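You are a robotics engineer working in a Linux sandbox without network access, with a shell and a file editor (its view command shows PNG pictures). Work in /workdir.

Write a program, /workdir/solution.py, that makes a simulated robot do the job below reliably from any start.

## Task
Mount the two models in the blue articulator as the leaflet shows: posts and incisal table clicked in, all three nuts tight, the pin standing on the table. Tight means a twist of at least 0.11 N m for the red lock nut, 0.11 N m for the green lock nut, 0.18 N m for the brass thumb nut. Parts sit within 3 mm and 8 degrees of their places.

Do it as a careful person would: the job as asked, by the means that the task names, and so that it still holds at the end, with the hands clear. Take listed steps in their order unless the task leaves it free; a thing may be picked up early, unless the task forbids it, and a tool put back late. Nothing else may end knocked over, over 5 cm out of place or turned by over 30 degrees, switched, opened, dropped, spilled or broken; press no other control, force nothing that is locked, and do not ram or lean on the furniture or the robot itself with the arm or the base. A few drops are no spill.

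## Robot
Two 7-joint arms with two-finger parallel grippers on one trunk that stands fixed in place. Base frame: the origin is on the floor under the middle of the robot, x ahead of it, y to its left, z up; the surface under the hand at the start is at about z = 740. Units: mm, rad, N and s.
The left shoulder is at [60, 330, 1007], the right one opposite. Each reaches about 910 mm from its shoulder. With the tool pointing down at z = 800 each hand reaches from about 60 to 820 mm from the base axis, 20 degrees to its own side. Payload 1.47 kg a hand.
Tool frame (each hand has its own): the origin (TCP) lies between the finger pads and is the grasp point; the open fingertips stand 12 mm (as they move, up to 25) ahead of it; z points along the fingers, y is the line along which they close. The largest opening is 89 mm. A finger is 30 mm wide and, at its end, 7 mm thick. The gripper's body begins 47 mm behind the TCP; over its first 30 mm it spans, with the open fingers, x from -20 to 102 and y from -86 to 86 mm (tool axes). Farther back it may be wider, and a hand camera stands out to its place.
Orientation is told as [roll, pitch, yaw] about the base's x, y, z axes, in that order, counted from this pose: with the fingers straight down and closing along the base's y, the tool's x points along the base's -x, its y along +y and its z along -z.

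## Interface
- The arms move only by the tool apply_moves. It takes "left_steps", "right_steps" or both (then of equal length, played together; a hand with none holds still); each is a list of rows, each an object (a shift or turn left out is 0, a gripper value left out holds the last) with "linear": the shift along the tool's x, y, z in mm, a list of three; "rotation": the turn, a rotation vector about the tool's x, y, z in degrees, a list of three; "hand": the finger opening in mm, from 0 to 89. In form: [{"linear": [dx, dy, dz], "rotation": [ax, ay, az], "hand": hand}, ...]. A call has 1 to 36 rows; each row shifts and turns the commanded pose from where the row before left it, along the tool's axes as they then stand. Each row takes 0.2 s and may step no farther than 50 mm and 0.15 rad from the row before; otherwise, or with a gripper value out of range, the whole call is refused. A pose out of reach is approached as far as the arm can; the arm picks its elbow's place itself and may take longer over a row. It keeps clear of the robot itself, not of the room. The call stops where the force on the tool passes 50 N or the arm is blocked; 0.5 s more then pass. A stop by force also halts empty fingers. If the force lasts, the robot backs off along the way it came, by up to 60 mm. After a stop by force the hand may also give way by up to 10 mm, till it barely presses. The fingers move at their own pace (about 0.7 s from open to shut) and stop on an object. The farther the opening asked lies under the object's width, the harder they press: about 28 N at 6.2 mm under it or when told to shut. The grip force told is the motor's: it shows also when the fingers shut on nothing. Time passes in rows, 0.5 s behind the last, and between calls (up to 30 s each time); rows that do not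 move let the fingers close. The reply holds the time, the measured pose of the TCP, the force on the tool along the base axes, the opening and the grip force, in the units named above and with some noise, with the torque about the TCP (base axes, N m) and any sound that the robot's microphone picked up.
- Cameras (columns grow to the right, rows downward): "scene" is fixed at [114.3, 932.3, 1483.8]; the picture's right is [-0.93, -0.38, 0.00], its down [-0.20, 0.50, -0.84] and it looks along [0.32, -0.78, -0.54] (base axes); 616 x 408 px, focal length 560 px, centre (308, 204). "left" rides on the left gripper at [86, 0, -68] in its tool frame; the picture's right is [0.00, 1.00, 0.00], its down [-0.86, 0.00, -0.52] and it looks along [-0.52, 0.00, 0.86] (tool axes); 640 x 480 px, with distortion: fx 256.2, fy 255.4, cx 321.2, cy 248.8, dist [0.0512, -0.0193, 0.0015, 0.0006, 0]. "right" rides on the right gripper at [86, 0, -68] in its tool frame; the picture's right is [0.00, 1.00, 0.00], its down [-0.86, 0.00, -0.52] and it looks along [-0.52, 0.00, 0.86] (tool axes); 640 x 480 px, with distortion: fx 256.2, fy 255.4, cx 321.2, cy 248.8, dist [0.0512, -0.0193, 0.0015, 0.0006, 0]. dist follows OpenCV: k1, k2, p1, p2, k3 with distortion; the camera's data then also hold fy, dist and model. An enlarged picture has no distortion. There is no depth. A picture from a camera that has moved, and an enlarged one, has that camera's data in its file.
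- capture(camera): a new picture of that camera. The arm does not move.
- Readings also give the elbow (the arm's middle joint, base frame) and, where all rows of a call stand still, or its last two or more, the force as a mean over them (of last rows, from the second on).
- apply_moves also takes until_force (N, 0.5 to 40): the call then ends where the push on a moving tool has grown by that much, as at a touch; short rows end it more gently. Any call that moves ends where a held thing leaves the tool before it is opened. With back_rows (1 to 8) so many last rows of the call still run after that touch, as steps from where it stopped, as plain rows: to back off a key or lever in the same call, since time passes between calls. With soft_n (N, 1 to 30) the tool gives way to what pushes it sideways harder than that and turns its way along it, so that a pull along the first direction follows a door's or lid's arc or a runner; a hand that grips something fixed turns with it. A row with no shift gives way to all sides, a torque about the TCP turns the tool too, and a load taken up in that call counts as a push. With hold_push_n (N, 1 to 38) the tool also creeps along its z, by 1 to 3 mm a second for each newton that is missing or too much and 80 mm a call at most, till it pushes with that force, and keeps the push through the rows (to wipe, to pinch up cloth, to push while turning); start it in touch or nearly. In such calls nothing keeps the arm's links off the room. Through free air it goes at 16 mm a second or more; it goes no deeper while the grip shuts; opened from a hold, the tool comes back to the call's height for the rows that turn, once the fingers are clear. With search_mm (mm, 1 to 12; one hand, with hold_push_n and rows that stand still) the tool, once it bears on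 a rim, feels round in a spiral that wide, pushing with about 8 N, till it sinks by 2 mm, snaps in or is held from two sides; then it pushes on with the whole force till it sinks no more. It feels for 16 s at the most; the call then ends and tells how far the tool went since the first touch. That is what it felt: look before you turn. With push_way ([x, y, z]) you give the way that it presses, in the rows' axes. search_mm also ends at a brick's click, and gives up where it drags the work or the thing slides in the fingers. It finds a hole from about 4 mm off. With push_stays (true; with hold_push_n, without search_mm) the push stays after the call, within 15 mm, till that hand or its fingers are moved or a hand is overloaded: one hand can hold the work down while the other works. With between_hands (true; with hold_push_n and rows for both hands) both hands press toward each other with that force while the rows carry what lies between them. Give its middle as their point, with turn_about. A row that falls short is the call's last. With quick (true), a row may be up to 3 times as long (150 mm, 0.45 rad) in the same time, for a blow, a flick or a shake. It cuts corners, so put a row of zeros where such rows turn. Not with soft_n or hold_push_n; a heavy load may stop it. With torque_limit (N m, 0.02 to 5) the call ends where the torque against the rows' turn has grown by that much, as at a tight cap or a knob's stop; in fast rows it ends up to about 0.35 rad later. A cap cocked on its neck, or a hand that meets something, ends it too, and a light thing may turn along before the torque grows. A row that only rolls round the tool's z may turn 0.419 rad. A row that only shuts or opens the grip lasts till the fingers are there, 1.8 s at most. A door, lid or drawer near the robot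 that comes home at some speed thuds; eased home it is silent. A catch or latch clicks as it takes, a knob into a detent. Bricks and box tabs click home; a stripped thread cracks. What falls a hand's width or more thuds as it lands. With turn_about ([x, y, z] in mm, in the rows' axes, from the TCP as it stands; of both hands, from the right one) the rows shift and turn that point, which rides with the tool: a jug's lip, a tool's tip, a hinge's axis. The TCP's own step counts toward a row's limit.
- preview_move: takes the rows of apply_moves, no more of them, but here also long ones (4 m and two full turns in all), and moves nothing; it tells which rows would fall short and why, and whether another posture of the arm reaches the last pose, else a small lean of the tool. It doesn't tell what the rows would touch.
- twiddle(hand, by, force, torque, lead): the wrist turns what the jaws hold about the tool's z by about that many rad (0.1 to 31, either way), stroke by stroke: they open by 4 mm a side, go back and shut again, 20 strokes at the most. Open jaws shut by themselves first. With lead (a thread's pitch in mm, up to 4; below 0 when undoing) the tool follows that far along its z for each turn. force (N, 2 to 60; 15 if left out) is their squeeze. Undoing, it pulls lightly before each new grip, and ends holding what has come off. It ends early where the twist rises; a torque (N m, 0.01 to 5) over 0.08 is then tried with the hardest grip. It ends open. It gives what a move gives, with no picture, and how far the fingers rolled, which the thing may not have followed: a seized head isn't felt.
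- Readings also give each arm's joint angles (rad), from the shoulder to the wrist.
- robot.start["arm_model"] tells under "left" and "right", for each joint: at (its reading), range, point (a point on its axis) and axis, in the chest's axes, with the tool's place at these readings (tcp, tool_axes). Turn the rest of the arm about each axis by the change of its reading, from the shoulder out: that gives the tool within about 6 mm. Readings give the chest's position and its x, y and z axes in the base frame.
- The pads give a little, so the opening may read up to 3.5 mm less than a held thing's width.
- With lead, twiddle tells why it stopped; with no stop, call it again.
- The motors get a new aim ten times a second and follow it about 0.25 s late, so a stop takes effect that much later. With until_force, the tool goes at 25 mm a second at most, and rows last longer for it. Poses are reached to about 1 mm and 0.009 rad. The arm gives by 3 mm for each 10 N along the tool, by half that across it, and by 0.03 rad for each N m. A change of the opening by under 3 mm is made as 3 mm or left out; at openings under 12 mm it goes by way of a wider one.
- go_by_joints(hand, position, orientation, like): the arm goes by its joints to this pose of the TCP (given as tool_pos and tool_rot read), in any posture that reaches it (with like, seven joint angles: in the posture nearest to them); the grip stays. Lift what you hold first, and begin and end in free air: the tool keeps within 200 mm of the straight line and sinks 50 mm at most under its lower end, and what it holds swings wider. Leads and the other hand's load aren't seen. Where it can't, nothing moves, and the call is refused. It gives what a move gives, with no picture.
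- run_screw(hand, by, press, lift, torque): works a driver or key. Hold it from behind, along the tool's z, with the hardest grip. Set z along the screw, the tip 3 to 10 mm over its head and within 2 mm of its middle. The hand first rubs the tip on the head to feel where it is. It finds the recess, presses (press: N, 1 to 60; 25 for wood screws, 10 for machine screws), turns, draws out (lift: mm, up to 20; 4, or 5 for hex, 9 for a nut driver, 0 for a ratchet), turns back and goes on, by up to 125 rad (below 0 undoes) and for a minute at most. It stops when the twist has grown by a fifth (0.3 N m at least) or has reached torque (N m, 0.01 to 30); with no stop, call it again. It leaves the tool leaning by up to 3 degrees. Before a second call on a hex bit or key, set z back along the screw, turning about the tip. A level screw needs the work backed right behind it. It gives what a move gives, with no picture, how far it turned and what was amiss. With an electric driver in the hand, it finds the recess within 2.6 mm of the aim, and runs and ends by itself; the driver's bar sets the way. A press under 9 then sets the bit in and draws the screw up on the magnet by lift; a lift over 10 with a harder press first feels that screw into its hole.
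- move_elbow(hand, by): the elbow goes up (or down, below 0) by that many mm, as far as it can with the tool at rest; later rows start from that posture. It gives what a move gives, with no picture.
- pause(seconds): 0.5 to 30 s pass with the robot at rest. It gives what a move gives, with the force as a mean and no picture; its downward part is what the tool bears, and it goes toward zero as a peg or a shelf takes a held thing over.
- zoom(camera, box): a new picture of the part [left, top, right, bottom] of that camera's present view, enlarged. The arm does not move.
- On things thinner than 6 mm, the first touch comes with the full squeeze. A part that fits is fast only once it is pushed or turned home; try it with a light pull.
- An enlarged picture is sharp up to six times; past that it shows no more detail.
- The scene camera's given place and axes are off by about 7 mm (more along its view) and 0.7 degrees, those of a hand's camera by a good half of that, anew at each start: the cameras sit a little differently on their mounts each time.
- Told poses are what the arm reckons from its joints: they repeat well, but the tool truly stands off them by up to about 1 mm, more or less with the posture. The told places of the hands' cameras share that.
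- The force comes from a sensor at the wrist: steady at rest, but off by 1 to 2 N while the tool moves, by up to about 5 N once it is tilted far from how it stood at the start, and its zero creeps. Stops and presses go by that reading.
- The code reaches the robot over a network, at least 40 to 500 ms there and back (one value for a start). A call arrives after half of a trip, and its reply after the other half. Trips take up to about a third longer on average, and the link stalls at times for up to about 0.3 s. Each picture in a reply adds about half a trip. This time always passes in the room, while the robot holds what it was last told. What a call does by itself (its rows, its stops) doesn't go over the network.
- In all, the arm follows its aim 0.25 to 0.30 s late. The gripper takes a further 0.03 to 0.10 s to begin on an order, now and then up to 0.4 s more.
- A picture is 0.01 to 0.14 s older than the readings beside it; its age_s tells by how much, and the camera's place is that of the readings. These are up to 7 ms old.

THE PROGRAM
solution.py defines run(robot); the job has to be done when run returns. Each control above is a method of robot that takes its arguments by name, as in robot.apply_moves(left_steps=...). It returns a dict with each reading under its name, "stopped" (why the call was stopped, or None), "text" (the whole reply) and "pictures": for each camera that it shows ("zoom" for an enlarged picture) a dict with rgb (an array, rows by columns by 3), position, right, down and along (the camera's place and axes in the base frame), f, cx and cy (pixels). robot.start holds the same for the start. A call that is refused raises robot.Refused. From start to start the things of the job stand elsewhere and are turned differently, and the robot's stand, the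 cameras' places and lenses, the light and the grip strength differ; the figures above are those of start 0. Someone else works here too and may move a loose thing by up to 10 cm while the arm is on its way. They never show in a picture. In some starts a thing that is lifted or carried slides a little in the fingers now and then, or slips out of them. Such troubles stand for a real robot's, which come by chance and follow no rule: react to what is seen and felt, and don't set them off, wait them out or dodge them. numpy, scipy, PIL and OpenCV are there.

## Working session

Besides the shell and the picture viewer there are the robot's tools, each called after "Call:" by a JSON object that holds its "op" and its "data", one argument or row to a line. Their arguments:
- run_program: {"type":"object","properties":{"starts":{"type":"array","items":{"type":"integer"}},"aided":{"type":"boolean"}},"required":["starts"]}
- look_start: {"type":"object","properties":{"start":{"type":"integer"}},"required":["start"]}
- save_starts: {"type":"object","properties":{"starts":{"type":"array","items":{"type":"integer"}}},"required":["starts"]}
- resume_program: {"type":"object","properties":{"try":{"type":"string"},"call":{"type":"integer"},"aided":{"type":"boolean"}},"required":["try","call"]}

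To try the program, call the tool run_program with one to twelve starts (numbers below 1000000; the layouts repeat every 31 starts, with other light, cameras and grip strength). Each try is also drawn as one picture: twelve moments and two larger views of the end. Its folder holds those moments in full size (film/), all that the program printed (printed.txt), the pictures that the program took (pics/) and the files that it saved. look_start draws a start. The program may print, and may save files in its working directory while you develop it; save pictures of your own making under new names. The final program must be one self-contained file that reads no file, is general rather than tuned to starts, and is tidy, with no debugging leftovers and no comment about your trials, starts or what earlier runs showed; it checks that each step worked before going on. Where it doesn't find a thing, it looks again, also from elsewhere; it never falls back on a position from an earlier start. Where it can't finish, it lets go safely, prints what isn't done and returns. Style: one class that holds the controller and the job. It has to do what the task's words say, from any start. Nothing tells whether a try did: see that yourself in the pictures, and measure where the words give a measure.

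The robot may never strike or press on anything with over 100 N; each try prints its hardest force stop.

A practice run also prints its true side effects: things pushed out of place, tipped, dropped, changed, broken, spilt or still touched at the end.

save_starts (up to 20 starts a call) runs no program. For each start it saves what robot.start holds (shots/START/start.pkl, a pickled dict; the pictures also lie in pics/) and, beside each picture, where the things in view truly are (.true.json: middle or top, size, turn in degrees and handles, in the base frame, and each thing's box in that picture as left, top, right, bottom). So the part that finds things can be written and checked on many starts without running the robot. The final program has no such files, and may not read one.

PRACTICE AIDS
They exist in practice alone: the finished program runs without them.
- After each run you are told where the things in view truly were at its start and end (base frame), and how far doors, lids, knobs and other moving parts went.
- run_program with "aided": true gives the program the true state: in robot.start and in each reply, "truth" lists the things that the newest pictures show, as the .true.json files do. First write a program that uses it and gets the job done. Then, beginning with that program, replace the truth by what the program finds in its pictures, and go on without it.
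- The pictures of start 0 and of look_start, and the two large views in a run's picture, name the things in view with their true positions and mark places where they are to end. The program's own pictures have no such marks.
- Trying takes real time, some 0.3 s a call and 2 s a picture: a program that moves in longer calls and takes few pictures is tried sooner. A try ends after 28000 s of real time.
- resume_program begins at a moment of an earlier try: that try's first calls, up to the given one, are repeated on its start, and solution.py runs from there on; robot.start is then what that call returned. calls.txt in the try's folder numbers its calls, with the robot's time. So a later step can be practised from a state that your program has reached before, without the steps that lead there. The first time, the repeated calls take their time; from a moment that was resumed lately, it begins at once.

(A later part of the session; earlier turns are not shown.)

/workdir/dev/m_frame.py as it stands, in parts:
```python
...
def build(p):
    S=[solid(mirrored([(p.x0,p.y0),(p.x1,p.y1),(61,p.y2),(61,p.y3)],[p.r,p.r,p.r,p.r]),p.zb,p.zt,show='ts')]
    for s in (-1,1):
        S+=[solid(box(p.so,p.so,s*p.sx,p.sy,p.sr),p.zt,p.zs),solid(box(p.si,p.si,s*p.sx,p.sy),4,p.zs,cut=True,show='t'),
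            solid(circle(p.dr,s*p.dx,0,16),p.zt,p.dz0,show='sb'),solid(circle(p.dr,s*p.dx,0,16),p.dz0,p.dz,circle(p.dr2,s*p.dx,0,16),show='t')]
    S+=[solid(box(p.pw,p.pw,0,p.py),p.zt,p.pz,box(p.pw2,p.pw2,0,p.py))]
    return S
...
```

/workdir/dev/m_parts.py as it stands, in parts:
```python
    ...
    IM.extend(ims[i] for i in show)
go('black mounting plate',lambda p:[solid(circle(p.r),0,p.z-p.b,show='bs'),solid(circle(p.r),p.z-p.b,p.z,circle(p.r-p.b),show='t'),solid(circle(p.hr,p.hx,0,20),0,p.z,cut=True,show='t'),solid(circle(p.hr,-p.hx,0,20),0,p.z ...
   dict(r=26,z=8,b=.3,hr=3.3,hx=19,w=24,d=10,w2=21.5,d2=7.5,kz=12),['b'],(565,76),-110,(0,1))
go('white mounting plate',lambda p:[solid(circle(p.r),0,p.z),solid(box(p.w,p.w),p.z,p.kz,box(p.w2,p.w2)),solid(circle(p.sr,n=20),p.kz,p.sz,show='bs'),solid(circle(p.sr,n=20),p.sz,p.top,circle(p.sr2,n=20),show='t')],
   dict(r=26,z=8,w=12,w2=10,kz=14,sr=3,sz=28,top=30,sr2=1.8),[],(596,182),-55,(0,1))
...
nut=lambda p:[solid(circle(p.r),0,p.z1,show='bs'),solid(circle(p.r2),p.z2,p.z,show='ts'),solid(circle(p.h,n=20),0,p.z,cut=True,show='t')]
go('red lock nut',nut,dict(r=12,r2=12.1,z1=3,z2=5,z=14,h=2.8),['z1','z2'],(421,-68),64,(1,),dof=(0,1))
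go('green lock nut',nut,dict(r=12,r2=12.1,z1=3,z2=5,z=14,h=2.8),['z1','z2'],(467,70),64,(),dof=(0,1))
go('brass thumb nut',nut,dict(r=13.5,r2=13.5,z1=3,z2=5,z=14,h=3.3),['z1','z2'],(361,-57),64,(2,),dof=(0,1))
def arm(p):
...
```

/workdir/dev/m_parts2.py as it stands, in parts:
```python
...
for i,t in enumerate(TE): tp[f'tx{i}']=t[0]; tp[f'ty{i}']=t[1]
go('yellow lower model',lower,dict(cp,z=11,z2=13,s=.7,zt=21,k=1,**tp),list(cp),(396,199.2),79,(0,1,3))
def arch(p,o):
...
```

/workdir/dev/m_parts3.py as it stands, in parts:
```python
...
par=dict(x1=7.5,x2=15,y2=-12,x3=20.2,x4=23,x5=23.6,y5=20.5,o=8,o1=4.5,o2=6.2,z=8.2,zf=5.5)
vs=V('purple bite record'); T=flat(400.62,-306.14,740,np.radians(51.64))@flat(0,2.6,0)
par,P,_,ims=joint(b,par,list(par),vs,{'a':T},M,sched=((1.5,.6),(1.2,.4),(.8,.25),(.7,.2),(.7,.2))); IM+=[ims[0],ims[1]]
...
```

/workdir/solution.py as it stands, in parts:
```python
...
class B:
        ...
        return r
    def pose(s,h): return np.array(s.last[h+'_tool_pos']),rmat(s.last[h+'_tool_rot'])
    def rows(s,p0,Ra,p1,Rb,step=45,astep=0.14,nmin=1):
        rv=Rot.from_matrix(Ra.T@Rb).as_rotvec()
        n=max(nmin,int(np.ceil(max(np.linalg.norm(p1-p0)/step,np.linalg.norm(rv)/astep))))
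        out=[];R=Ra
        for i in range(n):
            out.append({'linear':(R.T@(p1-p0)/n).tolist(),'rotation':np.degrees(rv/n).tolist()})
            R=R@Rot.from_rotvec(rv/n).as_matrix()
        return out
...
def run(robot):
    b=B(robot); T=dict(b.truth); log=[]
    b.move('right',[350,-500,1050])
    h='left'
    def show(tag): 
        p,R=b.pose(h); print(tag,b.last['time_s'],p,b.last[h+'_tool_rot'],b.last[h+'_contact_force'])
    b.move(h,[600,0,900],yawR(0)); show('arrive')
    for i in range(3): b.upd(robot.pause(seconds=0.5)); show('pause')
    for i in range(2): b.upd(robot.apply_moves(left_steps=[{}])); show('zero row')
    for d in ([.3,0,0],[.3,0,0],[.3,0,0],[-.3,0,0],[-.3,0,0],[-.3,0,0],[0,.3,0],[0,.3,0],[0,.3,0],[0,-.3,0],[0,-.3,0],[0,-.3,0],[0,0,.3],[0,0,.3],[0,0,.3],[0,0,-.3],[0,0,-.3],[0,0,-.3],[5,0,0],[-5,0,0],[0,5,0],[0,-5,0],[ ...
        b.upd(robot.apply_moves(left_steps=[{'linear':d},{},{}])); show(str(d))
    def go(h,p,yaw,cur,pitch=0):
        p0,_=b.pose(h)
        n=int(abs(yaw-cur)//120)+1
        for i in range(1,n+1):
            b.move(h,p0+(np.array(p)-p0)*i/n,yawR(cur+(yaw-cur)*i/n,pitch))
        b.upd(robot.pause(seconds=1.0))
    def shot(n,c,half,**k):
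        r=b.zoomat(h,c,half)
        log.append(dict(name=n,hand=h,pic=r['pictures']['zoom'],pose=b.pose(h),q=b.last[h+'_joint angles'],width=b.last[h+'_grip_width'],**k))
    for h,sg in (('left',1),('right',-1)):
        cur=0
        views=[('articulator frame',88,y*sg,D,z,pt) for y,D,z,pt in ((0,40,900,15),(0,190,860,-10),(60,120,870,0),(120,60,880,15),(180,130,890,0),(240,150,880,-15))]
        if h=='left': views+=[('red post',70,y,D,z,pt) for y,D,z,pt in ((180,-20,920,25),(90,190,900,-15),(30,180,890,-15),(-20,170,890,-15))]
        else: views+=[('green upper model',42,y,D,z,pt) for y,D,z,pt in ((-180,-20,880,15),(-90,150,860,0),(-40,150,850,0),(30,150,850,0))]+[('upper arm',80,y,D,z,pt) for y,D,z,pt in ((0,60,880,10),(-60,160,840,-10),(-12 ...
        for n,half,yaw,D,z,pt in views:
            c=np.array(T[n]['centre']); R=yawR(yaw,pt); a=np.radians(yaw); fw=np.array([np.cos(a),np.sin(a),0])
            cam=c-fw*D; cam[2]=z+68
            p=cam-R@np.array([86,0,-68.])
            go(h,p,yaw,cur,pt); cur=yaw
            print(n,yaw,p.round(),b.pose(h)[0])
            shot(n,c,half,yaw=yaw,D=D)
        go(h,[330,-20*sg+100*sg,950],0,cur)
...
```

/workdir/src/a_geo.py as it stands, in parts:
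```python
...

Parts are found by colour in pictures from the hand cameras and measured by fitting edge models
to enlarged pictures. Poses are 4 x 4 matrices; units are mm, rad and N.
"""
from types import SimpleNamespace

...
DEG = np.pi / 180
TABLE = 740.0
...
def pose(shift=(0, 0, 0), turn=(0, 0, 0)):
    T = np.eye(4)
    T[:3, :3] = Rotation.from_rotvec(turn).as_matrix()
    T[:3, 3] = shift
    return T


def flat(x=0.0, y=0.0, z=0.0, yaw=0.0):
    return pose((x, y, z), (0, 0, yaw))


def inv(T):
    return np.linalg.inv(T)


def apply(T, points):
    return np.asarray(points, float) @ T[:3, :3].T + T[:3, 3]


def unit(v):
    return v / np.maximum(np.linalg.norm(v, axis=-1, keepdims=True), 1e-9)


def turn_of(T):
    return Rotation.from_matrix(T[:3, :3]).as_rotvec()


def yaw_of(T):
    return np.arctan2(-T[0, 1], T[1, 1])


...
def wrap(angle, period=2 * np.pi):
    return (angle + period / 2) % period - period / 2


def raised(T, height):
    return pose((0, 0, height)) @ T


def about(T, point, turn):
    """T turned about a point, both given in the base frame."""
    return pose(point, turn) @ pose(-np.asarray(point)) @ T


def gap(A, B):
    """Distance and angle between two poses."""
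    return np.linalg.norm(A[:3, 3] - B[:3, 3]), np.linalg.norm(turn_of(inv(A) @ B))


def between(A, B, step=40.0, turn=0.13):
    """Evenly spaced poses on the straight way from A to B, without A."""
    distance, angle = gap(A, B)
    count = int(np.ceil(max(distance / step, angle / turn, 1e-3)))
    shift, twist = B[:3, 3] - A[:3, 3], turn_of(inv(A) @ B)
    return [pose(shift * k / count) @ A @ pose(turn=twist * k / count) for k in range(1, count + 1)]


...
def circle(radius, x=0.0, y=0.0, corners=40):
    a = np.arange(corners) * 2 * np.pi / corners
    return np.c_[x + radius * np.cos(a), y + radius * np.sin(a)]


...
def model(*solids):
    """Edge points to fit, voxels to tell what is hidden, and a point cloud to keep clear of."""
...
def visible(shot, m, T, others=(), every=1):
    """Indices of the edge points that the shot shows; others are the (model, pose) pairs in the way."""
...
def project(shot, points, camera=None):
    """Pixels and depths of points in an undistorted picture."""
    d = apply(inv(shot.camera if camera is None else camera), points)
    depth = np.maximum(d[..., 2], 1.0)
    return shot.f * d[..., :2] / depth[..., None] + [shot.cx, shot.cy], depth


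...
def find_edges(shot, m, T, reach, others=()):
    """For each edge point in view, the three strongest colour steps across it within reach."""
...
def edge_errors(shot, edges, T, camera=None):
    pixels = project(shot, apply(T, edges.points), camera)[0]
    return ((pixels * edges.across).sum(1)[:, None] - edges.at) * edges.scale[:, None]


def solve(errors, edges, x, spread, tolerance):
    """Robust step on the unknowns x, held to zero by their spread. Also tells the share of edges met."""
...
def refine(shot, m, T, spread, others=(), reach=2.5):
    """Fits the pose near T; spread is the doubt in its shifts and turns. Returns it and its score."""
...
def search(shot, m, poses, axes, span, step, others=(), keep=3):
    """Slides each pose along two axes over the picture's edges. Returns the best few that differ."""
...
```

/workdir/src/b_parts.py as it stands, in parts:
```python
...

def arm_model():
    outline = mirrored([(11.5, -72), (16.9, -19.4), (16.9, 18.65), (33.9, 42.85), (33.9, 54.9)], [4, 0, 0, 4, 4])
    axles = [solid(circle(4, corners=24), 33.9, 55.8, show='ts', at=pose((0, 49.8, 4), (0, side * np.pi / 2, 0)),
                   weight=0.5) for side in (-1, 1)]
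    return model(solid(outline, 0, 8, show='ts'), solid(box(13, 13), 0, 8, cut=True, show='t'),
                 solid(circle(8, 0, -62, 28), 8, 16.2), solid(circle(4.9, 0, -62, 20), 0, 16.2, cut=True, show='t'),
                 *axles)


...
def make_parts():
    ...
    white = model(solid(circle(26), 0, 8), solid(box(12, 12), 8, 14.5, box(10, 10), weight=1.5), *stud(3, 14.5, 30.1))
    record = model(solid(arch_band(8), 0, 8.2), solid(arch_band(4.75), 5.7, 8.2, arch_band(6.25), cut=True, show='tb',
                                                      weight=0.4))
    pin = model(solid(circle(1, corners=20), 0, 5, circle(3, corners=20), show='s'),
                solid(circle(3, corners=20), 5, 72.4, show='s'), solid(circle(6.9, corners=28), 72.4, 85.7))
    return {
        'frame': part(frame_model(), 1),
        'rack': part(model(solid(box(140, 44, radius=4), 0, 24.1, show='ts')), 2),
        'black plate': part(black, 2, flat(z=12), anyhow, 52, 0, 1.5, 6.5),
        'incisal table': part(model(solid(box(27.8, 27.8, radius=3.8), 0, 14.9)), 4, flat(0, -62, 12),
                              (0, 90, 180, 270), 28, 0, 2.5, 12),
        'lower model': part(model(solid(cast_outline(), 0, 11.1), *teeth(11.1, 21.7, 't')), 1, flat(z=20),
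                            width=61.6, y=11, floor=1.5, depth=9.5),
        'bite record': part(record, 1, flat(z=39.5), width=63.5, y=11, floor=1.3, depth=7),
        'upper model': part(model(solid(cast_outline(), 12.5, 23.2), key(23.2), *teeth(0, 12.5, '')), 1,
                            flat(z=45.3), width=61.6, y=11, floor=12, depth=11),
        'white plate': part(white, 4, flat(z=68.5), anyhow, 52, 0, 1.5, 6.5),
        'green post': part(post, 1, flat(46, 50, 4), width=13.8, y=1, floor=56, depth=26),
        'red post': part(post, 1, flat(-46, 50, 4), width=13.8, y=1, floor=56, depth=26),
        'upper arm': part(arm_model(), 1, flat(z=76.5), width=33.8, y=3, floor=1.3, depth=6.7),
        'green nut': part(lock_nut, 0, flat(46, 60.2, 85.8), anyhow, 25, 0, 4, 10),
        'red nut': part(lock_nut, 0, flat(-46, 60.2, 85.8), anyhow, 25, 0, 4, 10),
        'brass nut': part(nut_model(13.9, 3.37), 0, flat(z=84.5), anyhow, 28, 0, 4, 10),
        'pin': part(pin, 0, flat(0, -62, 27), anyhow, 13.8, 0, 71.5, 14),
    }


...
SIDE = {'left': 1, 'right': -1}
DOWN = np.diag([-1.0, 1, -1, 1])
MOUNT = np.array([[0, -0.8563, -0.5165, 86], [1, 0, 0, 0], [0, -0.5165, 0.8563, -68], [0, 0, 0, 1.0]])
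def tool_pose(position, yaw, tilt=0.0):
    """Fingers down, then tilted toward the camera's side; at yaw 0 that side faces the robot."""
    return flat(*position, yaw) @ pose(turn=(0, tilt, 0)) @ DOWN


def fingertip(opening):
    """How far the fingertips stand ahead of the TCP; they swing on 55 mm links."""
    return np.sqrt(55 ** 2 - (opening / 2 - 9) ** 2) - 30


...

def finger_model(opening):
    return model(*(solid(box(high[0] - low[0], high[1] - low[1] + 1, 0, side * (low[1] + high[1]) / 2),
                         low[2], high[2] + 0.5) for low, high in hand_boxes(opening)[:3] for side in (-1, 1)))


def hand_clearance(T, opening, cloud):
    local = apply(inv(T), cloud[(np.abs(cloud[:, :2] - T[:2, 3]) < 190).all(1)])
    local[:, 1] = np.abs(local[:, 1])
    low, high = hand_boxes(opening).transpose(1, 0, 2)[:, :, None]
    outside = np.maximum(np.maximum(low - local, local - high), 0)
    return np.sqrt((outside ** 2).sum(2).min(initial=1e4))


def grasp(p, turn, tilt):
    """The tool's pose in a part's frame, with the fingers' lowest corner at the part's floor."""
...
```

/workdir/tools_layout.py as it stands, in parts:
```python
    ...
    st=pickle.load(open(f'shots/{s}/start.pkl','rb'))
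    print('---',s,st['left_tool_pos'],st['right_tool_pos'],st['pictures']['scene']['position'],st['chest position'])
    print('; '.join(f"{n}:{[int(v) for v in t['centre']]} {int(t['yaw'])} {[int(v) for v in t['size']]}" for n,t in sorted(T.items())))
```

```bash
cd /workdir; cat > src/c_job.py <<'EOF'
class Articulator:
    """The controller of both arms, and the job."""

    def __init__(self, robot):
        self.robot = robot
        self.reading = dict(robot.start)
        self.parts = make_parts()
        self.aim = {hand: self.tool(hand) for hand in SIDE}
        self.mount = {hand: MOUNT for hand in SIDE}
        self.shoulder = {hand: np.add(robot.start['chest position'], robot.start['arm_model'][hand]['point'][0])
                         for hand in SIDE}
        self.lens = {hand: robot.start['pictures'][hand] for hand in SIDE}
        self.calibrated = set()
        self.parked = set()
        self.where = {}
        self.held = None
        self.mounted = []
        self.strangers = np.zeros((0, 3))

    # ------------------------------------------------------------ moving

    def note(self, reply):
        self.reading.update(reply)
        return reply

    def tool(self, hand):
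        T = np.eye(4)
        T[:3, :3] = Rotation.from_euler('xyz', self.reading[hand + '_tool_rot']).as_matrix()
        T[:3, 3] = self.reading[hand + '_tool_pos']
        return T @ DOWN

    def opening(self, hand):
        return self.reading[hand + '_grip_width']

    def force(self, hand):
        return np.array(self.reading[hand + '_contact_force'], float)

    def play(self, hand, poses, grip=None, rest=0, **options):
        """Takes the tool through the poses, one a row. Returns why it was stopped, if it was."""
        poses = list(poses) + [poses[-1] if len(poses) else self.aim[hand]] * rest
        for first in range(0, len(poses), 36):
            rows = []
            for T in poses[first:first + 36]:
                step = inv(self.aim[hand]) @ T
                rows.append({'linear': step[:3, 3].tolist(), 'rotation': (turn_of(step) / DEG).tolist()})
                self.aim[hand] = T
            if grip is not None:
                rows[0]['hand'] = float(np.clip(grip, 0, 89))
            stopped = self.note(self.robot.apply_moves(**{hand + '_steps': rows}, **options))['stopped']
            distance, angle = gap(self.aim[hand], self.tool(hand))
            if stopped or distance > 1.5 or angle > 0.012:
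                self.aim[hand] = self.tool(hand)
            if stopped:
                return stopped
        return None

    def line(self, hand, goal, step=40.0, **options):
        return self.play(hand, between(self.aim[hand], goal, step), **options)

    def settle(self, hand, goal, within=0.4):
        """Goes to a near pose and nudges the arm, whose joints stick a little, until it is there."""
        for _ in range(5):
            self.line(hand, goal, 15, rest=2)
            distance, angle = gap(self.tool(hand), goal)
            if distance < within and angle < 0.005:
                break
            miss = inv(goal) @ self.tool(hand)
            self.aim[hand] = goal @ pose(0.6 * miss[:3, 3], 0.6 * turn_of(miss))

    def grip(self, hand, opening):
        self.play(hand, [], grip=opening, rest=3)

    def slack(self, hand, T):
        """How much farther the arm could stretch at this pose."""
        flange = T[:3, 3] - 247 * T[:3, 2] - self.shoulder[hand]
        along = flange @ T[:3, 2]
        return 631 - np.hypot(along, np.linalg.norm(flange - along * T[:3, 2]) - 76)

    def within_reach(self, hand, T):
        inward = unit((self.shoulder[hand] - T[:3, 3]) * [1, 1, 0])
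        for _ in range(4):
            T = pose(inward * max(0.0, -self.slack(hand, T))) @ T
        return T

    def bearing(self, hand, point):
        return np.arctan2(point[1] - self.shoulder[hand][1], point[0] - self.shoulder[hand][0])

    def wrist(self, hand, T):
        """The wrist's turn, from its stop with the camera toward the shoulder."""
        return wrap(SIDE[hand] * (yaw_of(T) - self.bearing(hand, T[:3, 3])) - 155 * DEG) + 155 * DEG

    def obstacles(self, without=None):
        clouds = [apply(T, self.parts[name].model.cloud) for name, T in self.where.items() if name != without]
        return np.concatenate(clouds + [self.strangers])

    def route(self, hand, goal, rise, retreat):
        """Up, across and down, with the wrist turning the way round that its joint allows."""
        start = self.aim[hand]
        turned = self.reading[hand + '_joint angles'][6] + np.pi - 15 * DEG
        first = turned + wrap(self.wrist(hand, start) - turned)
        yaws = [self.bearing(hand, T[:3, 3]) + SIDE[hand] * w for T, w in ((start, first), (goal, self.wrist(hand, goal)))]
        leans = [flat(yaw=-yaw) @ T for yaw, T in zip(yaws, (start, goal))]
        corners = [start]
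        for t in np.linspace(0, 1, 2 + int(max(abs(yaws[1] - yaws[0]) / 0.25, gap(start, goal)[0] / 78))):
            T = flat(yaw=yaws[0] + t * (yaws[1] - yaws[0])) @ leans[0] @ pose(turn=t * turn_of(inv(leans[0]) @ leans[1]))
            T[:3, 3] = start[:3, 3] + t * (goal[:3, 3] - start[:3, 3])
            T[0, 3] -= retreat * min(1.0, 4 * t, 4 - 4 * t)
            if rise:
                T[2, 3] = max(start[2, 3], goal[2, 3]) + rise
            corners.append(self.within_reach(hand, T))
        corners.append(goal)
        return [T for A, B in zip(corners, corners[1:]) if np.dot(gap(A, B), [1, 100]) > 0.01 for T in between(A, B)]

    def travel(self, hand, goal, grip=None):
        """Goes to a pose in free air, by the lowest route that keeps clear of everything."""
        self.make_way(hand)
        cloud = self.obstacles(self.held and self.held.name)
        opening = max(self.opening(hand), grip or 0)
        load = self.held and (cKDTree(cloud), apply(self.held.pose, self.parts[self.held.name].model.cloud[::3]))

        def clearance(T):
            free = hand_clearance(T, opening, cloud)
            return min(free, load[0].query(apply(T, load[1]), distance_upper_bound=40)[0].min()) if load else free

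        wanted = min(18.0, clearance(self.aim[hand]) - 1, clearance(goal) - 1)
        best, path = -1.0, []
        for rise, retreat in ((0, 0), (1, 0), (30, 0), (60, 0), (95, 0), (60, 70), (130, 0), (110, 80), (170, 130)):
            poses = self.route(hand, goal, rise, retreat)
            free = min(map(clearance, poses), default=wanted)
            if free > best:
                best, path = free, poses
            if free >= wanted:
                break
        stopped = self.play(hand, path, grip=grip, rest=2)
        if not stopped and gap(self.tool(hand), goal)[0] > 1.5:
            stopped = self.line(hand, goal, rest=2)
        return not stopped and np.dot(gap(self.tool(hand), goal), [1, 100]) < 8

    def park(self, hand):
        self.parked.add(hand)
        self.travel(hand, tool_pose(self.shoulder[hand] + (300, 150 * SIDE[hand], -30), 120 * DEG * SIDE[hand]))
        self.parked.add(hand)

    def make_way(self, hand):
        if hand in self.parked and self.parked != set(SIDE):
            pass
        other = 'left' if hand == 'right' else 'right'
        if other not in self.parked:
            self.parked |= set(SIDE)
            self.park(other)
        self.parked.discard(hand)

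    # ------------------------------------------------------------ looking

    def pixels(self, hand, T, points):
        """Where points would lie in the hand camera's whole picture with the tool at T."""
        lens, d = self.lens[hand], apply(inv(T @ self.mount[hand]), points)
        xy = d[:, :2] / np.maximum(d[:, 2:], 1.0)
        r2 = np.minimum((xy ** 2).sum(1, keepdims=True), 2.5)
        return xy * (1 + lens['dist'][0] * r2 + lens['dist'][1] * r2 ** 2) * lens['f'] + [lens['cx'], lens['cy']]

    def shoot(self, hand, points, margin=0.0):
        """An enlarged picture of the points and a margin round them."""
        T, size = self.tool(hand), np.array(self.lens[hand]['rgb'].shape[1::-1])
        pixels = self.pixels(hand, T, np.concatenate([points + d for d in np.r_[np.eye(3)[:2], -np.eye(3)[:2]] * margin]))
        low, high = pixels.min(0) - 3, pixels.max(0) + 3
        half = size * np.clip(((high - low) / size).max(), 1 / 6, 1) / 2
        middle = np.clip((low + high) / 2, half, size - half)
        area = np.round(np.r_[middle - half, middle + half]).astype(int).tolist()
        picture = self.robot.zoom(camera=hand, box=area)['pictures']['zoom']
        axes = np.stack([picture['right'], picture['down'], picture['along']], 1)
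        T[:3, :3] = Rotation.from_matrix(axes @ MOUNT[:3, :3].T).as_matrix()
        return SimpleNamespace(hand=hand, tool=T, camera=T @ self.mount[hand], f=picture['f'], cx=picture['cx'],
                               cy=picture['cy'], image=cv2.GaussianBlur(picture['rgb'].astype(np.float32), (0, 0), 1.0))

    def in_the_way(self, shot, name):
        """The fingers and the other parts, as far as they could hide this one."""
        things = [(finger_model(round(self.opening(shot.hand))), shot.tool)]
        for other, T in self.where.items():
            if self.held and other == self.held.name:
                T = shot.tool @ self.held.pose
            if other != name and np.linalg.norm(T[:2, 3] - shot.tool[:2, 3]) < 260:
                things.append((self.parts[other].model, T))
        return things

    def measure(self, hand, name, guess, span=4.0, swing=6 * DEG, doubt=(0.6, 0.004), shot=None):
        """Fits an upright part within span and swing of a guess; doubt is that in its height and lean."""
        p = self.parts[name]
        shot = shot or self.shoot(hand, apply(guess, p.model.corners), span + 2)
        others = self.in_the_way(shot, name)
        step = max(1.0, span / 9)
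        turn = 1.6 * step / np.linalg.norm((p.model.high - p.model.low)[:2] / 2.4)
        count = int(min(swing, np.pi / p.fold) / turn + 0.5) if p.fold else 0
        poses = [guess @ flat(yaw=k * turn) for k in range(-count, count + 1)]
        spread = (3, 3, doubt[0], doubt[1], doubt[1], 0.1 if p.fold else 1e-4)
        fits = [refine(shot, p.model, T, spread, others, 1.5 * step)
                for T in search(shot, p.model, poses, np.eye(3)[:2], span, step, others)]
        return max(fits, key=lambda fit: fit[1], default=(guess, 0.0)) + (shot,)

    def measure_held(self, hand):
        """Fits the part between the fingers, where it may have slid or swung. Returns the score."""
        m = self.parts[self.held.name].model
        shot = self.shoot(hand, apply(self.tool(hand) @ self.held.pose, m.corners), 6)
        others, guess = self.in_the_way(shot, self.held.name), shot.tool @ self.held.pose
        pads = apply(shot.tool, (0, 0, fingertip(self.opening(hand)) - self.parts[self.held.name].depth / 2))
        poses = [about(guess, pads, shot.tool[:3, 1] * a * DEG) for a in range(-12, 13, 3)]
        spread = (1, 1, 0.6, 0.03, 0.03, 0.04 if self.parts[self.held.name].fold else 1e-4)
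        starts = [guess] + search(shot, m, poses, shot.tool[:3, [0, 2]].T, 6, 1.0, others, 2)
        fits = [refine(shot, m, T, spread, others, 2.0) for T in starts]
        T, score = max(fits, key=lambda fit: fit[1] + 0.03 * (fit is fits[0]))
        self.held.pose = inv(shot.tool) @ T
        return score

    def viewpoint(self, hand, point, yaw, tilt, distance):
        """A reachable pose from which the hand's camera sees the point ahead of the fingers."""
        T = tool_pose(point, yaw, tilt)
        sight = apply(self.mount[hand], (0, -0.17 * distance, 0.985 * distance))
        return self.within_reach(hand, T @ pose(-sight))

    def calibrate(self, hand):
        """Finds how the camera sits on the hand, from views of the frame all round."""
        frame, cloud, shots = self.parts['frame'].model, self.obstacles(), []
        corners = apply(self.where['frame'], frame.corners)
        middle = apply(self.where['frame'], frame.middle)
        for turn, tilts in ((25, (-15, -25)), (85, (10, -5, -20)), (150, (0, 20, 35, 50)), (225, (20, 35, 5, 50)),
                            (295, (-10, 5, -25))):
            for tilt in tilts:
                T = self.viewpoint(hand, middle, self.bearing(hand, middle) + SIDE[hand] * turn * DEG, tilt * DEG, 240)
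                pixels = self.pixels(hand, T, corners)
                seen = (pixels > 10).all() and (pixels < (630, 340)).all()
                if seen and 10 * DEG < self.wrist(hand, T) < 320 * DEG and hand_clearance(T, 89, cloud) > 25:
                    if self.travel(hand, T, 89):
                        guess = shots[-1].seen if shots else self.where['frame']
                        T, score, shot = self.measure(hand, 'frame', guess, 18, 6 * DEG, (5, 0.015))
                        shot.seen, score = refine(shot, frame, T, (3, 3, 5, 0.02, 0.02, 0.02), self.in_the_way(shot, 'frame'))
                        shot.edges = find_edges(shot, frame, shot.seen, 0.8, self.in_the_way(shot, 'frame'))
                        shots += [shot] * int(score > 0.4)
                    break
        if len(shots) < 3:
            return False
        start, mount = flat(*shots[0].seen[:2, 3], TABLE, yaw_of(shots[0].seen)), self.mount[hand]

        def errors(x):
            return np.concatenate([edge_errors(s, s.edges, start @ flat(*x[6:10]),
                                               pose(x[10 + 3 * k:13 + 3 * k]) @ s.tool @ mount @ pose(x[:3], x[3:6]))
                                   for k, s in enumerate(shots)])

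        spread = np.r_[4, 4, 5, 0.008, 0.008, 0.008, 20, 20, 0.2, 0.1, np.full(3 * len(shots), 0.25)]
        x = np.zeros(len(spread))
        for tolerance in (15, 5, 1.5, 0.5, 0.3):
            x, score = solve(errors, [s.edges for s in shots], x, spread, tolerance)
        if score > 0.4:
            self.mount[hand], self.where['frame'] = mount @ pose(x[:3], x[3:6]), start @ flat(*x[6:10])
            self.calibrated.add(hand)
        return score > 0.4

    # ------------------------------------------------------------ choosing a grasp

    def awkwardness(self, hand, T, opening, lift, cloud):
        """What speaks against gripping or letting go at this pose, coming from above; inf if it can't be done."""
        slack, wrist = min(self.slack(hand, T), self.slack(hand, raised(T, lift))), self.wrist(hand, T)
        if slack < 0 or not 10 * DEG < wrist < 322 * DEG:
            return np.inf
        lowest = apply(T, [(x, 0, fingertip(opening)) for x in (-15, 15)])[:, 2].min()
        cloud = cloud[cloud[:, 2] > lowest - 1]
        free = min(hand_clearance(raised(T, h), opening, cloud) for h in (0, lift / 2, lift))
        if free < 1.5:
            return np.inf
        return 60 / free + 30 / (slack + 8) + 0.15 * max(0.0, abs(wrist / DEG - 165) - 125)

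    def seats(self, name, seat):
        """All the poses that count as this seat."""
        fold = self.parts[name].fold or 12
        return [seat @ flat(yaw=2 * np.pi * k / fold) for k in range(fold)]

    def plan(self, name, source, seats, tilts, hands=tuple(SIDE)):
        """The handiest hand and grasp for taking a part from its source to one of the seats."""
        p, cloud, best = self.parts[name], self.obstacles(name), None
        near = [cloud[np.linalg.norm(cloud[:, :2] - T[:2, 3], axis=1) < 230] for T in [source] + seats[:1]]
        lift = 80 if name == 'pin' else 40
        for tilt in tilts:
            for hand in hands:
                for turn in p.grips:
                    G = grasp(p, turn, tilt * DEG)
                    cost = tilt + (hand in self.parked) + 0.7 * min(gap(self.aim[hand], source @ G)[1], 1.0)
                    if best and cost > best.cost:
                        continue
                    cost += self.awkwardness(hand, source @ G, min(89, p.width + 12), 40, near[0])
                    for seat in seats if cost < (best.cost if best else np.inf) else []:
                        total = cost + self.awkwardness(hand, seat @ G, p.width + 7, lift, near[1])
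                        if total < (best.cost if best else np.inf):
                            best = SimpleNamespace(cost=total, hand=hand, grasp=G, seat=seat)
        return best

EOF
python3 - <<'EOF'
s=open('/workdir/src/c_job.py').read()
s=s.replace("""        if hand in self.parked and self.parked != set(SIDE):
            pass
""","")
s=s.replace("""    def park(self, hand):
        self.parked.add(hand)
        self.travel(hand, tool_pose(self.shoulder[hand] + (300, 150 * SIDE[hand], -30), 120 * DEG * SIDE[hand]))
        self.parked.add(hand)

    def make_way(self, hand):
        other = 'left' if hand == 'right' else 'right'
        if other not in self.parked:
            self.parked |= set(SIDE)
            self.park(other)
        self.parked.discard(hand)
""","""    def travel(self, hand, goal, grip=None):
        \"\"\"Takes a hand to a pose over the work, with the other one out of its way.\"\"\"
        self.park('left' if hand == 'right' else 'right')
        self.parked.discard(hand)
        return self.fly(hand, goal, grip)

    def park(self, hand):
        if hand not in self.parked:
            self.fly(hand, tool_pose(self.shoulder[hand] + (300, 150 * SIDE[hand], -30), 120 * DEG * SIDE[hand]))
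            self.parked.add(hand)
""")
s=s.replace("""    def travel(self, hand, goal, grip=None):
        \"\"\"Goes to a pose in free air, by the lowest route that keeps clear of everything.\"\"\"
        self.make_way(hand)
""","""    def fly(self, hand, goal, grip=None):
        \"\"\"Goes to a pose in free air, by the lowest route that keeps clear of everything.\"\"\"
""")
open('/workdir/src/c_job.py','w').write(s)
s=open('/workdir/src/b_parts.py').read()
s=s.replace("def finger_model(opening):","@cache\ndef finger_model(opening):")
open('/workdir/src/b_parts.py','w').write(s)
s=open('/workdir/src/a_geo.py').read()
s=s.replace("from types import","from functools import cache\nfrom types import")
open('/workdir/src/a_geo.py','w').write(s)
EOF
cat > src/d_dev.py <<'EOF'

# ================================================================ DEV HARNESS
import pickle, os, time, traceback
from PIL import Image
np.set_printoptions(suppress=True, precision=2, linewidth=170)
TRUE={'articulator frame':('frame',(0,-6.5,10.5)),'post rack':('rack',(0,0,12)),'black mounting plate':('black plate',(0,0,6)),'incisal table':('incisal table',(0,0,7.5)),
 'yellow lower model':('lower model',(0,-1,11.5)),'purple bite record':('bite record',(0,-3.8,4)),'green upper model':('upper model',(0,-1,14)),'white mounting plate':('white plate',(0,0,15)),
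 'green post':('green post',(0,3.1,47)),'red post':('red post',(0,3.1,47)),'upper arm':('upper arm',(0,-8.5,8)),'green lock nut':('green nut',(0,0,7)),'red lock nut':('red nut',(0,0,7)),'brass thumb nut':('brass nut',(0,0,7)),'incisal pin':('pin',(0,0,43))}
def true_poses(things):
    return {TRUE[t['name']][0]:flat(*t['centre'],t['yaw']*DEG)@pose(-np.array(TRUE[t['name']][1])) for t in things or [] if t['name'] in TRUE}
def ps(T): return f"{T[:3,3].round(2)} rpy{(Rotation.from_matrix(T[:3,:3]).as_euler('xyz')/DEG).round(1)}"
class Spy:
    def __init__(s,robot): s.r=robot; s.start=robot.start; s.Refused=robot.Refused; s.n=0; s.truth={}; s.loud=False; s.take(robot.start)
    def take(s,r):
        for t in r.get('truth') or []: s.truth[t['name']]=t
    def __getattr__(s,k):
        def call(**kw):
            r=getattr(s.r,k)(**kw); s.n+=1; s.take(r)
            extra=[l for l in r['text'].split('\n') if not l.startswith(('left_','right_','chest','time_s','left joints','right joints','truth')) and 'an f, cx' not in l and l!='taken']
            if (extra or s.loud) and k not in('zoom','capture'):
                h=kw.get('hand') or ('left' if 'left_steps' in kw else 'right')
                print(f"   #{s.n} t={r.get('time_s')} {k}",{a:b for a,b in kw.items() if 'steps' not in a},r.get(h+'_tool_pos'),'F',r.get(h+'_contact_force'),'M',r.get(h+'_ft_torque'),'w',r.get(h+'_grip_width'),'|',' / '.join(extra)[:420])
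            return r
        return call
def draw(shot,items,name):
    im=np.clip(255*(shot.image/np.percentile(shot.image,99))**.75,0,255).astype(np.uint8)
    for m,T,others in items:
        for u in project(shot,apply(T,m.points[visible(shot,m,T,others)]))[0]: cv2.circle(im,tuple(np.round(np.clip(u,-1e4,1e4)*16).astype(int).tolist()),12,(255,255,0),-1,cv2.LINE_AA,4)
    os.makedirs('ov',exist_ok=True); Image.fromarray(im).save(f'ov/{name}.jpg',quality=88)
class Dev(Articulator):
    STATE=('mount','calibrated','parked','where','held','mounted','strangers','lens','shoulder')
    def __init__(s,robot,state=None):
        spy=Spy(robot)
        if state:
            d=pickle.load(open(state,'rb')); spy.start={**d['start'],**robot.start,'pictures':d['start']['pictures']}; spy.n=d['n']; spy.truth={**d['truth'],**spy.truth}
        Articulator.__init__(s,spy)
        if state:
            for k,v in d['attrs'].items(): setattr(s,k,v)
    def save(s,tag):
        s.note(s.robot.pause(seconds=0.5))
        attrs={k:v for k,v in s.__dict__.items() if k not in('robot','parts','reading','last_shot')}
        pickle.dump(dict(attrs=attrs,n=s.robot.n,truth=s.robot.truth,start=s.robot.start),open(f'state_{s.robot.n}.pkl','wb')); print(f'== SAVE {tag}: call {s.robot.n} t={s.reading["time_s"]}')
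    def shoot(s,*a,**k):
        s.last_shot=shot=Articulator.shoot(s,*a,**k); shot.n=s.robot.n
        os.makedirs('shots',exist_ok=True)
        pickle.dump(dict(shot={k:v for k,v in shot.__dict__.items() if k!='image'},where=dict(s.where),held=s.held and dict(s.held.__dict__),opening=s.opening(shot.hand),truth=dict(s.robot.truth)),open(f'shots/{shot.n}.pkl','wb'))
        return shot
    def measure(s,hand,name,guess,*a,**k):
        t=time.process_time(); T,score,shot=r=Articulator.measure(s,hand,name,guess,*a,**k)
        draw(shot,[(s.parts[name].model,T,s.in_the_way(shot,name))],f'{shot.n:04d}_{name.replace(" ","_")}')
        rel=' rel '+ps(inv(s.where['frame'])@T) if name!='frame' and 'frame' in s.where and gap(T,s.where['frame'])[0]<130 and T[2,3]>742 else ''
        print(f'  #{shot.n} measure {name} {score:.2f} {ps(T)} d={(inv(guess)@T)[:3,3].round(1)}{rel} ({time.process_time()-t:.1f}s)'); return r
    def measure_held(s,hand,*a,**k):
        old=s.held.pose; r=Articulator.measure_held(s,hand,*a,**k); shot=s.last_shot; n=s.held.name
        draw(shot,[(s.parts[n].model,shot.tool@s.held.pose,s.in_the_way(shot,n))],f'{shot.n:04d}_held_{n.replace(" ","_")}')
        print(f'  #{shot.n} held {n} {r:.2f} change {ps(inv(old)@s.held.pose)} w={s.opening(hand)}'); return r
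    def cheat(s):
        s.where.update(true_poses(s.robot.truth.values()))
        if 'rack' not in s.where: s.where['rack']=s.where['red post']@flat(z=-6)
EOF
cat > build.sh <<'EOF'
#!/bin/bash
# usage: build.sh [experiment.py]
cd /workdir
if [ -n "$1" ]; then cat src/a_geo.py src/b_parts.py src/c_*.py src/d_dev.py "$1" > solution.py; else cat src/a_geo.py src/b_parts.py src/c_*.py src/e_run.py > solution.py; fi
python3 -m py_compile solution.py
EOF
chmod +x build.sh
cat > dev/e1.py <<'EOF'
def run(robot):
    s=Dev(robot); s.cheat()
    for h in ('left','right'):
        print(s.calibrate(h), ps(inv(MOUNT)@s.mount[h]), ps(s.where['frame']))
    s.save('calibrated')
    for name in ('black plate','incisal table','lower model','bite record','upper model','white plate'):
        p=s.parts[name]; seat=s.where['frame']@p.seat
        pl=s.plan(name,s.where[name],s.seats(name,seat),(0,8,16,24)); h=pl.hand
        print('PLAN',name,h,pl.cost,ps(s.where[name]@pl.grasp))
        s.travel(h,s.within_reach(h,raised(s.where[name]@pl.grasp,75)),89)
        T,sc,_=s.measure(h,name,s.where[name],6); s.where[name]=T
        goal=flat(*T[:2,3],TABLE,yaw_of(T))@pl.grasp
        s.robot.loud=True
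        s.line(h,raised(goal,30),grip=p.width+12,rest=1); s.line(h,goal,5,until_force=6,rest=1); s.grip(h,0)
        s.held=SimpleNamespace(name=name,pose=inv(s.tool(h))@flat(*T[:2,3],TABLE,yaw_of(T)))
        s.line(h,raised(goal,40),15,rest=1); s.robot.loud=False
        s.measure_held(h)
        if name in('white plate','incisal table','lower model','black plate','bite record'):
            o='left' if h=='right' else 'right'; sg=SIDE[h]
            s.travel(h,tool_pose((450,60*sg,1050),90*DEG*sg,0))
            s.line(h,tool_pose((450,60*sg,1050),90*DEG*sg,-70*DEG) if 0 else flat(450,60*sg,1050)@pose(turn=(-sg*80*DEG,0,0))@flat(yaw=90*DEG*sg)@DOWN,rest=2)
            s.fly(o,tool_pose((450,-200*sg,1060),-90*DEG*sg*-1 if 0 else 0,0)) if 0 else None
            s.fly(o,tool_pose((560,-200*sg,1040),45*DEG*-sg,0))
            s.line(o,flat(450,-150*sg,1080)@pose(turn=(sg*65*DEG,0,0))@flat(yaw=-90*DEG*sg)@flat(yaw=0)@DOWN,rest=2)
            s.shoot(o,apply(s.tool(h)@s.held.pose,p.model.corners),8); print('under',s.robot.n)
            s.line(o,tool_pose((560,-200*sg,1040),45*DEG*-sg,0)); s.parked.discard(o); s.park(o)
            s.line(h,tool_pose((450,60*sg,1050),90*DEG*sg,0))
        s.travel(h,s.within_reach(h,raised(pl.seat@pl.grasp,60)))
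        s.measure_held(h)
        F,sc,_=s.measure(h,'frame',s.where['frame'],3,0); seat=F@inv(s.where['frame'])@pl.seat; s.where['frame']=F
        goal=seat@inv(s.held.pose); print('goal',ps(goal))
        s.robot.loud=True
        s.settle(h,raised(goal,9))
        s.line(h,raised(goal,-5),1.0,until_force=5)
        s.note(s.robot.pause(seconds=0.5)); print('touch',ps(inv(seat)@s.tool(h)@s.held.pose),s.force(h))
        s.play(h,[],rest=10,hold_push_n=30 if name=='incisal table' else 8); s.aim[h]=s.tool(h)
        print('pushed',ps(inv(seat)@s.tool(h)@s.held.pose),s.force(h))
        s.where[name]=s.tool(h)@s.held.pose
        s.grip(h,p.width+8); s.held=None
        s.line(h,raised(s.aim[h],25),10); s.robot.loud=False; s.line(h,s.within_reach(h,raised(s.aim[h],40)),grip=89,rest=2)
        s.measure(h,'frame',s.where['frame'],3,0)
        s.where[name]=s.measure(h,name,s.where[name],3,doubt=(1.5,.02))[0]
        s.save(name)
EOF
./build.sh dev/e1.py
```

```text
(no output)
```

Call:
{"op": "run_program", "data": {
  "starts": [0],
  "aided": true
}}

```text
start 0: the program ran to its end; ended at 431 s after 217 calls; force stops 1, the hardest at 50 N; side effects: none; picture: runs/007_start0/film.png
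truly, at the start (base frame, mm): articulator frame middle [556.0, -57.0, 750.0], turned -84.0 degrees; incisal pin middle [695.0, 70.0, 789.0], turned -105.0 degrees; black mounting plate middle [565.0, 76.0, 746.0], turned -110.0 degrees; white mounting plate middle [596.0, 182.0, 755.0], turned -55.0 degrees; yellow lower model middle [397.0, 199.0, 752.0], turned 79.0 degrees; purple bite record middle [401.0, -307.0, 744.0], turned 52.0 degrees; green upper model middle [722.0, -86.0, 754.0], turned -23.0 degrees; upper arm middle [618.0, -245.0, 748.0], turned 172.0 degrees; red post middle [710.0, 115.0, 793.0], turned -105.0 degrees; red lock nut middle [421.0, -68.0, 747.0], turned 64.0 degrees; green post middle [723.0, 165.0, 793.0], turned -105.0 degrees; green lock nut middle [467.0, 70.0, 747.0], turned 162.0 degrees; incisal table middle [506.0, -157.0, 747.0], turned -2.0 degrees; brass thumb nut middle [361.0, -57.0, 747.0], turned 157.0 degrees; small steel ring middle [499.0, 345.0, 767.0], turned -90.0 degrees; premolar die middle [519.0, -384.0, 763.0], turned -90.0 degrees
truly, at the end (base frame, mm): articulator frame middle [556.0, -57.0, 750.0], turned -84.0 degrees; incisal pin middle [695.0, 70.0, 789.0], turned -105.0 degrees; black mounting plate middle [563.0, -57.0, 758.0], turned 96.0 degrees; white mounting plate middle [506.0, -78.0, 774.0], turned -76.0 degrees; yellow lower model middle [611.0, -48.0, 767.0], turned -92.0 degrees; purple bite record middle [555.0, -59.0, 764.0], turned -77.0 degrees; green upper model middle [572.0, -61.0, 784.0], turned -77.0 degrees; upper arm middle [618.0, -245.0, 748.0], turned 172.0 degrees; red post middle [710.0, 115.0, 793.0], turned -105.0 degrees; red lock nut middle [421.0, -68.0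, 747.0], turned 64.0 degrees; green post middle [723.0, 165.0, 793.0], turned -105.0 degrees; green lock nut middle [467.0, 70.0, 747.0], turned 162.0 degrees; incisal table middle [501.0, -64.0, 760.0], turned 6.0 degrees; brass thumb nut middle [361.0, -57.0, 747.0], turned 157.0 degrees; post rack middle [707.0, 115.0, 752.0], turned -105.0 degrees; left incisor segment middle [520.0, -486.0, 765.0], turned -90.0 degrees
   #201 t=407.0 apply_moves {} [561.8, -56.3, 893.1] F [0.1, 0.5, -0.6] M [-0.08, 0.03, 0.01] w 51.5 | stops so far: 1, the hardest at 50 N
  #202 held white plate 0.68 change [-0.02 -0.04  0.01] rpy[-0.2 -0.1  0.5] w=51.5
  #203 measure frame 0.61 [562.57 -57.15 740.16] rpy[  0.1  -0.4 -83.8] d=[-0.1  0.  -0.3] (0.1s)
goal [562.32 -56.95 833.34] rpy[-179.6   -0.5  -99.5]
   #204 t=409.9 apply_moves {} [561.1, -56.7, 843.4] F [0.0, 0.5, -0.8] M [-0.07, 0.0, 0.0] w 51.5 | stops so far: 1, the hardest at 50 N
   #205 t=411.3 apply_moves {} [562.1, -56.5, 842.2] F [0.1, 0.7, -0.5] M [-0.1, 0.03, 0.01] w 51.5 | stops so far: 1, the hardest at 50 N
   #206 t=412.7 apply_moves {} [562.6, -57.1, 842.3] F [0.1, 0.5, -0.6] M [-0.08, 0.02, 0.01] w 51.5 | stops so far: 1, the hardest at 50 N
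   #207 t=414.1 apply_moves {} [561.6, -56.7, 842.9] F [0.0, 0.6, -0.7] M [-0.09, 0.0, 0.01] w 51.5 | stops so far: 1, the hardest at 50 N
   #208 t=415.5 apply_moves {} [562.0, -57.7, 842.7] F [-0.1, 0.6, -0.7] M [-0.1, -0.01, 0.0] w 51.5 | stops so far: 1, the hardest at 50 N
   #209 t=419.3 apply_moves {'until_force': 5} [562.7, -57.5, 829.2] F [-0.1, 0.9, 1.1] M [-0.09, 0.04, 0.01] w 51.5 | stops so far: 1, the hardest at 50 N
   #210 t=420.5 pause {'seconds': 0.5} [360.2, -480.1, 977.4] F [0.0, 0.1, 0.2] M [0.0, 0.01, 0.01] w 88.7 | stops so far: 1, the hardest at 50 N
touch [ 0.58  0.29 -4.25] rpy[-0.1 -0.3 -0.4] [0.1 1.  0.5]
   #211 t=423.3 apply_moves {'hold_push_n': 8} [563.5, -58.8, 828.2] F [0.1, 0.8, 7.6] M [-0.05, -0.01, 0.02] w 51.5 | stops so far: 1, the hardest at 50 N
pushed [ 2.2   1.08 -5.16] rpy[ 0.2 -0.6 -0.3] [0.1 0.8 7.6]
   #212 t=425.4 apply_moves {} [563.4, -58.8, 828.3] F [0.4, 0.6, -0.2] M [-0.1, 0.07, 0.01] w 60.5 | stops so far: 1, the hardest at 50 N
   #213 t=426.8 apply_moves {} [562.1, -57.2, 847.6] F [0.3, 0.8, -0.3] M [-0.12, 0.06, -0.01] w 60.5 | stops so far: 1, the hardest at 50 N
   #214 t=428.2 apply_moves {} [562.5, -57.0, 888.1] F [0.3, 0.6, 0.0] M [-0.08, 0.05, 0.0] w 88.3 | stops so far: 1, the hardest at 50 N
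  #215 measure frame 0.59 [562.4  -57.12 740.64] rpy[  0.1  -0.3 -83.8] d=[-0.1 -0.2  0.5] (0.2s)
  #216 measure white plate 0.11 [566.42 -61.98 803.4 ] rpy[  0.4  -1.  -81.9] d=[ 3.4  2.4 -0.2] rel [ 5.62  3.42 63.2 ] rpy[ 0.3 -0.6  1.9] (0.1s)
   #217 t=430.5 pause {'seconds': 0.5} [360.2, -480.1, 977.4] F [0.0, 0.3, 0.1] M [-0.03, 0.02, 0.01] w 88.7 | stops so far: 1, the hardest at 50 N
== SAVE white plate: call 217 t=430.5
```

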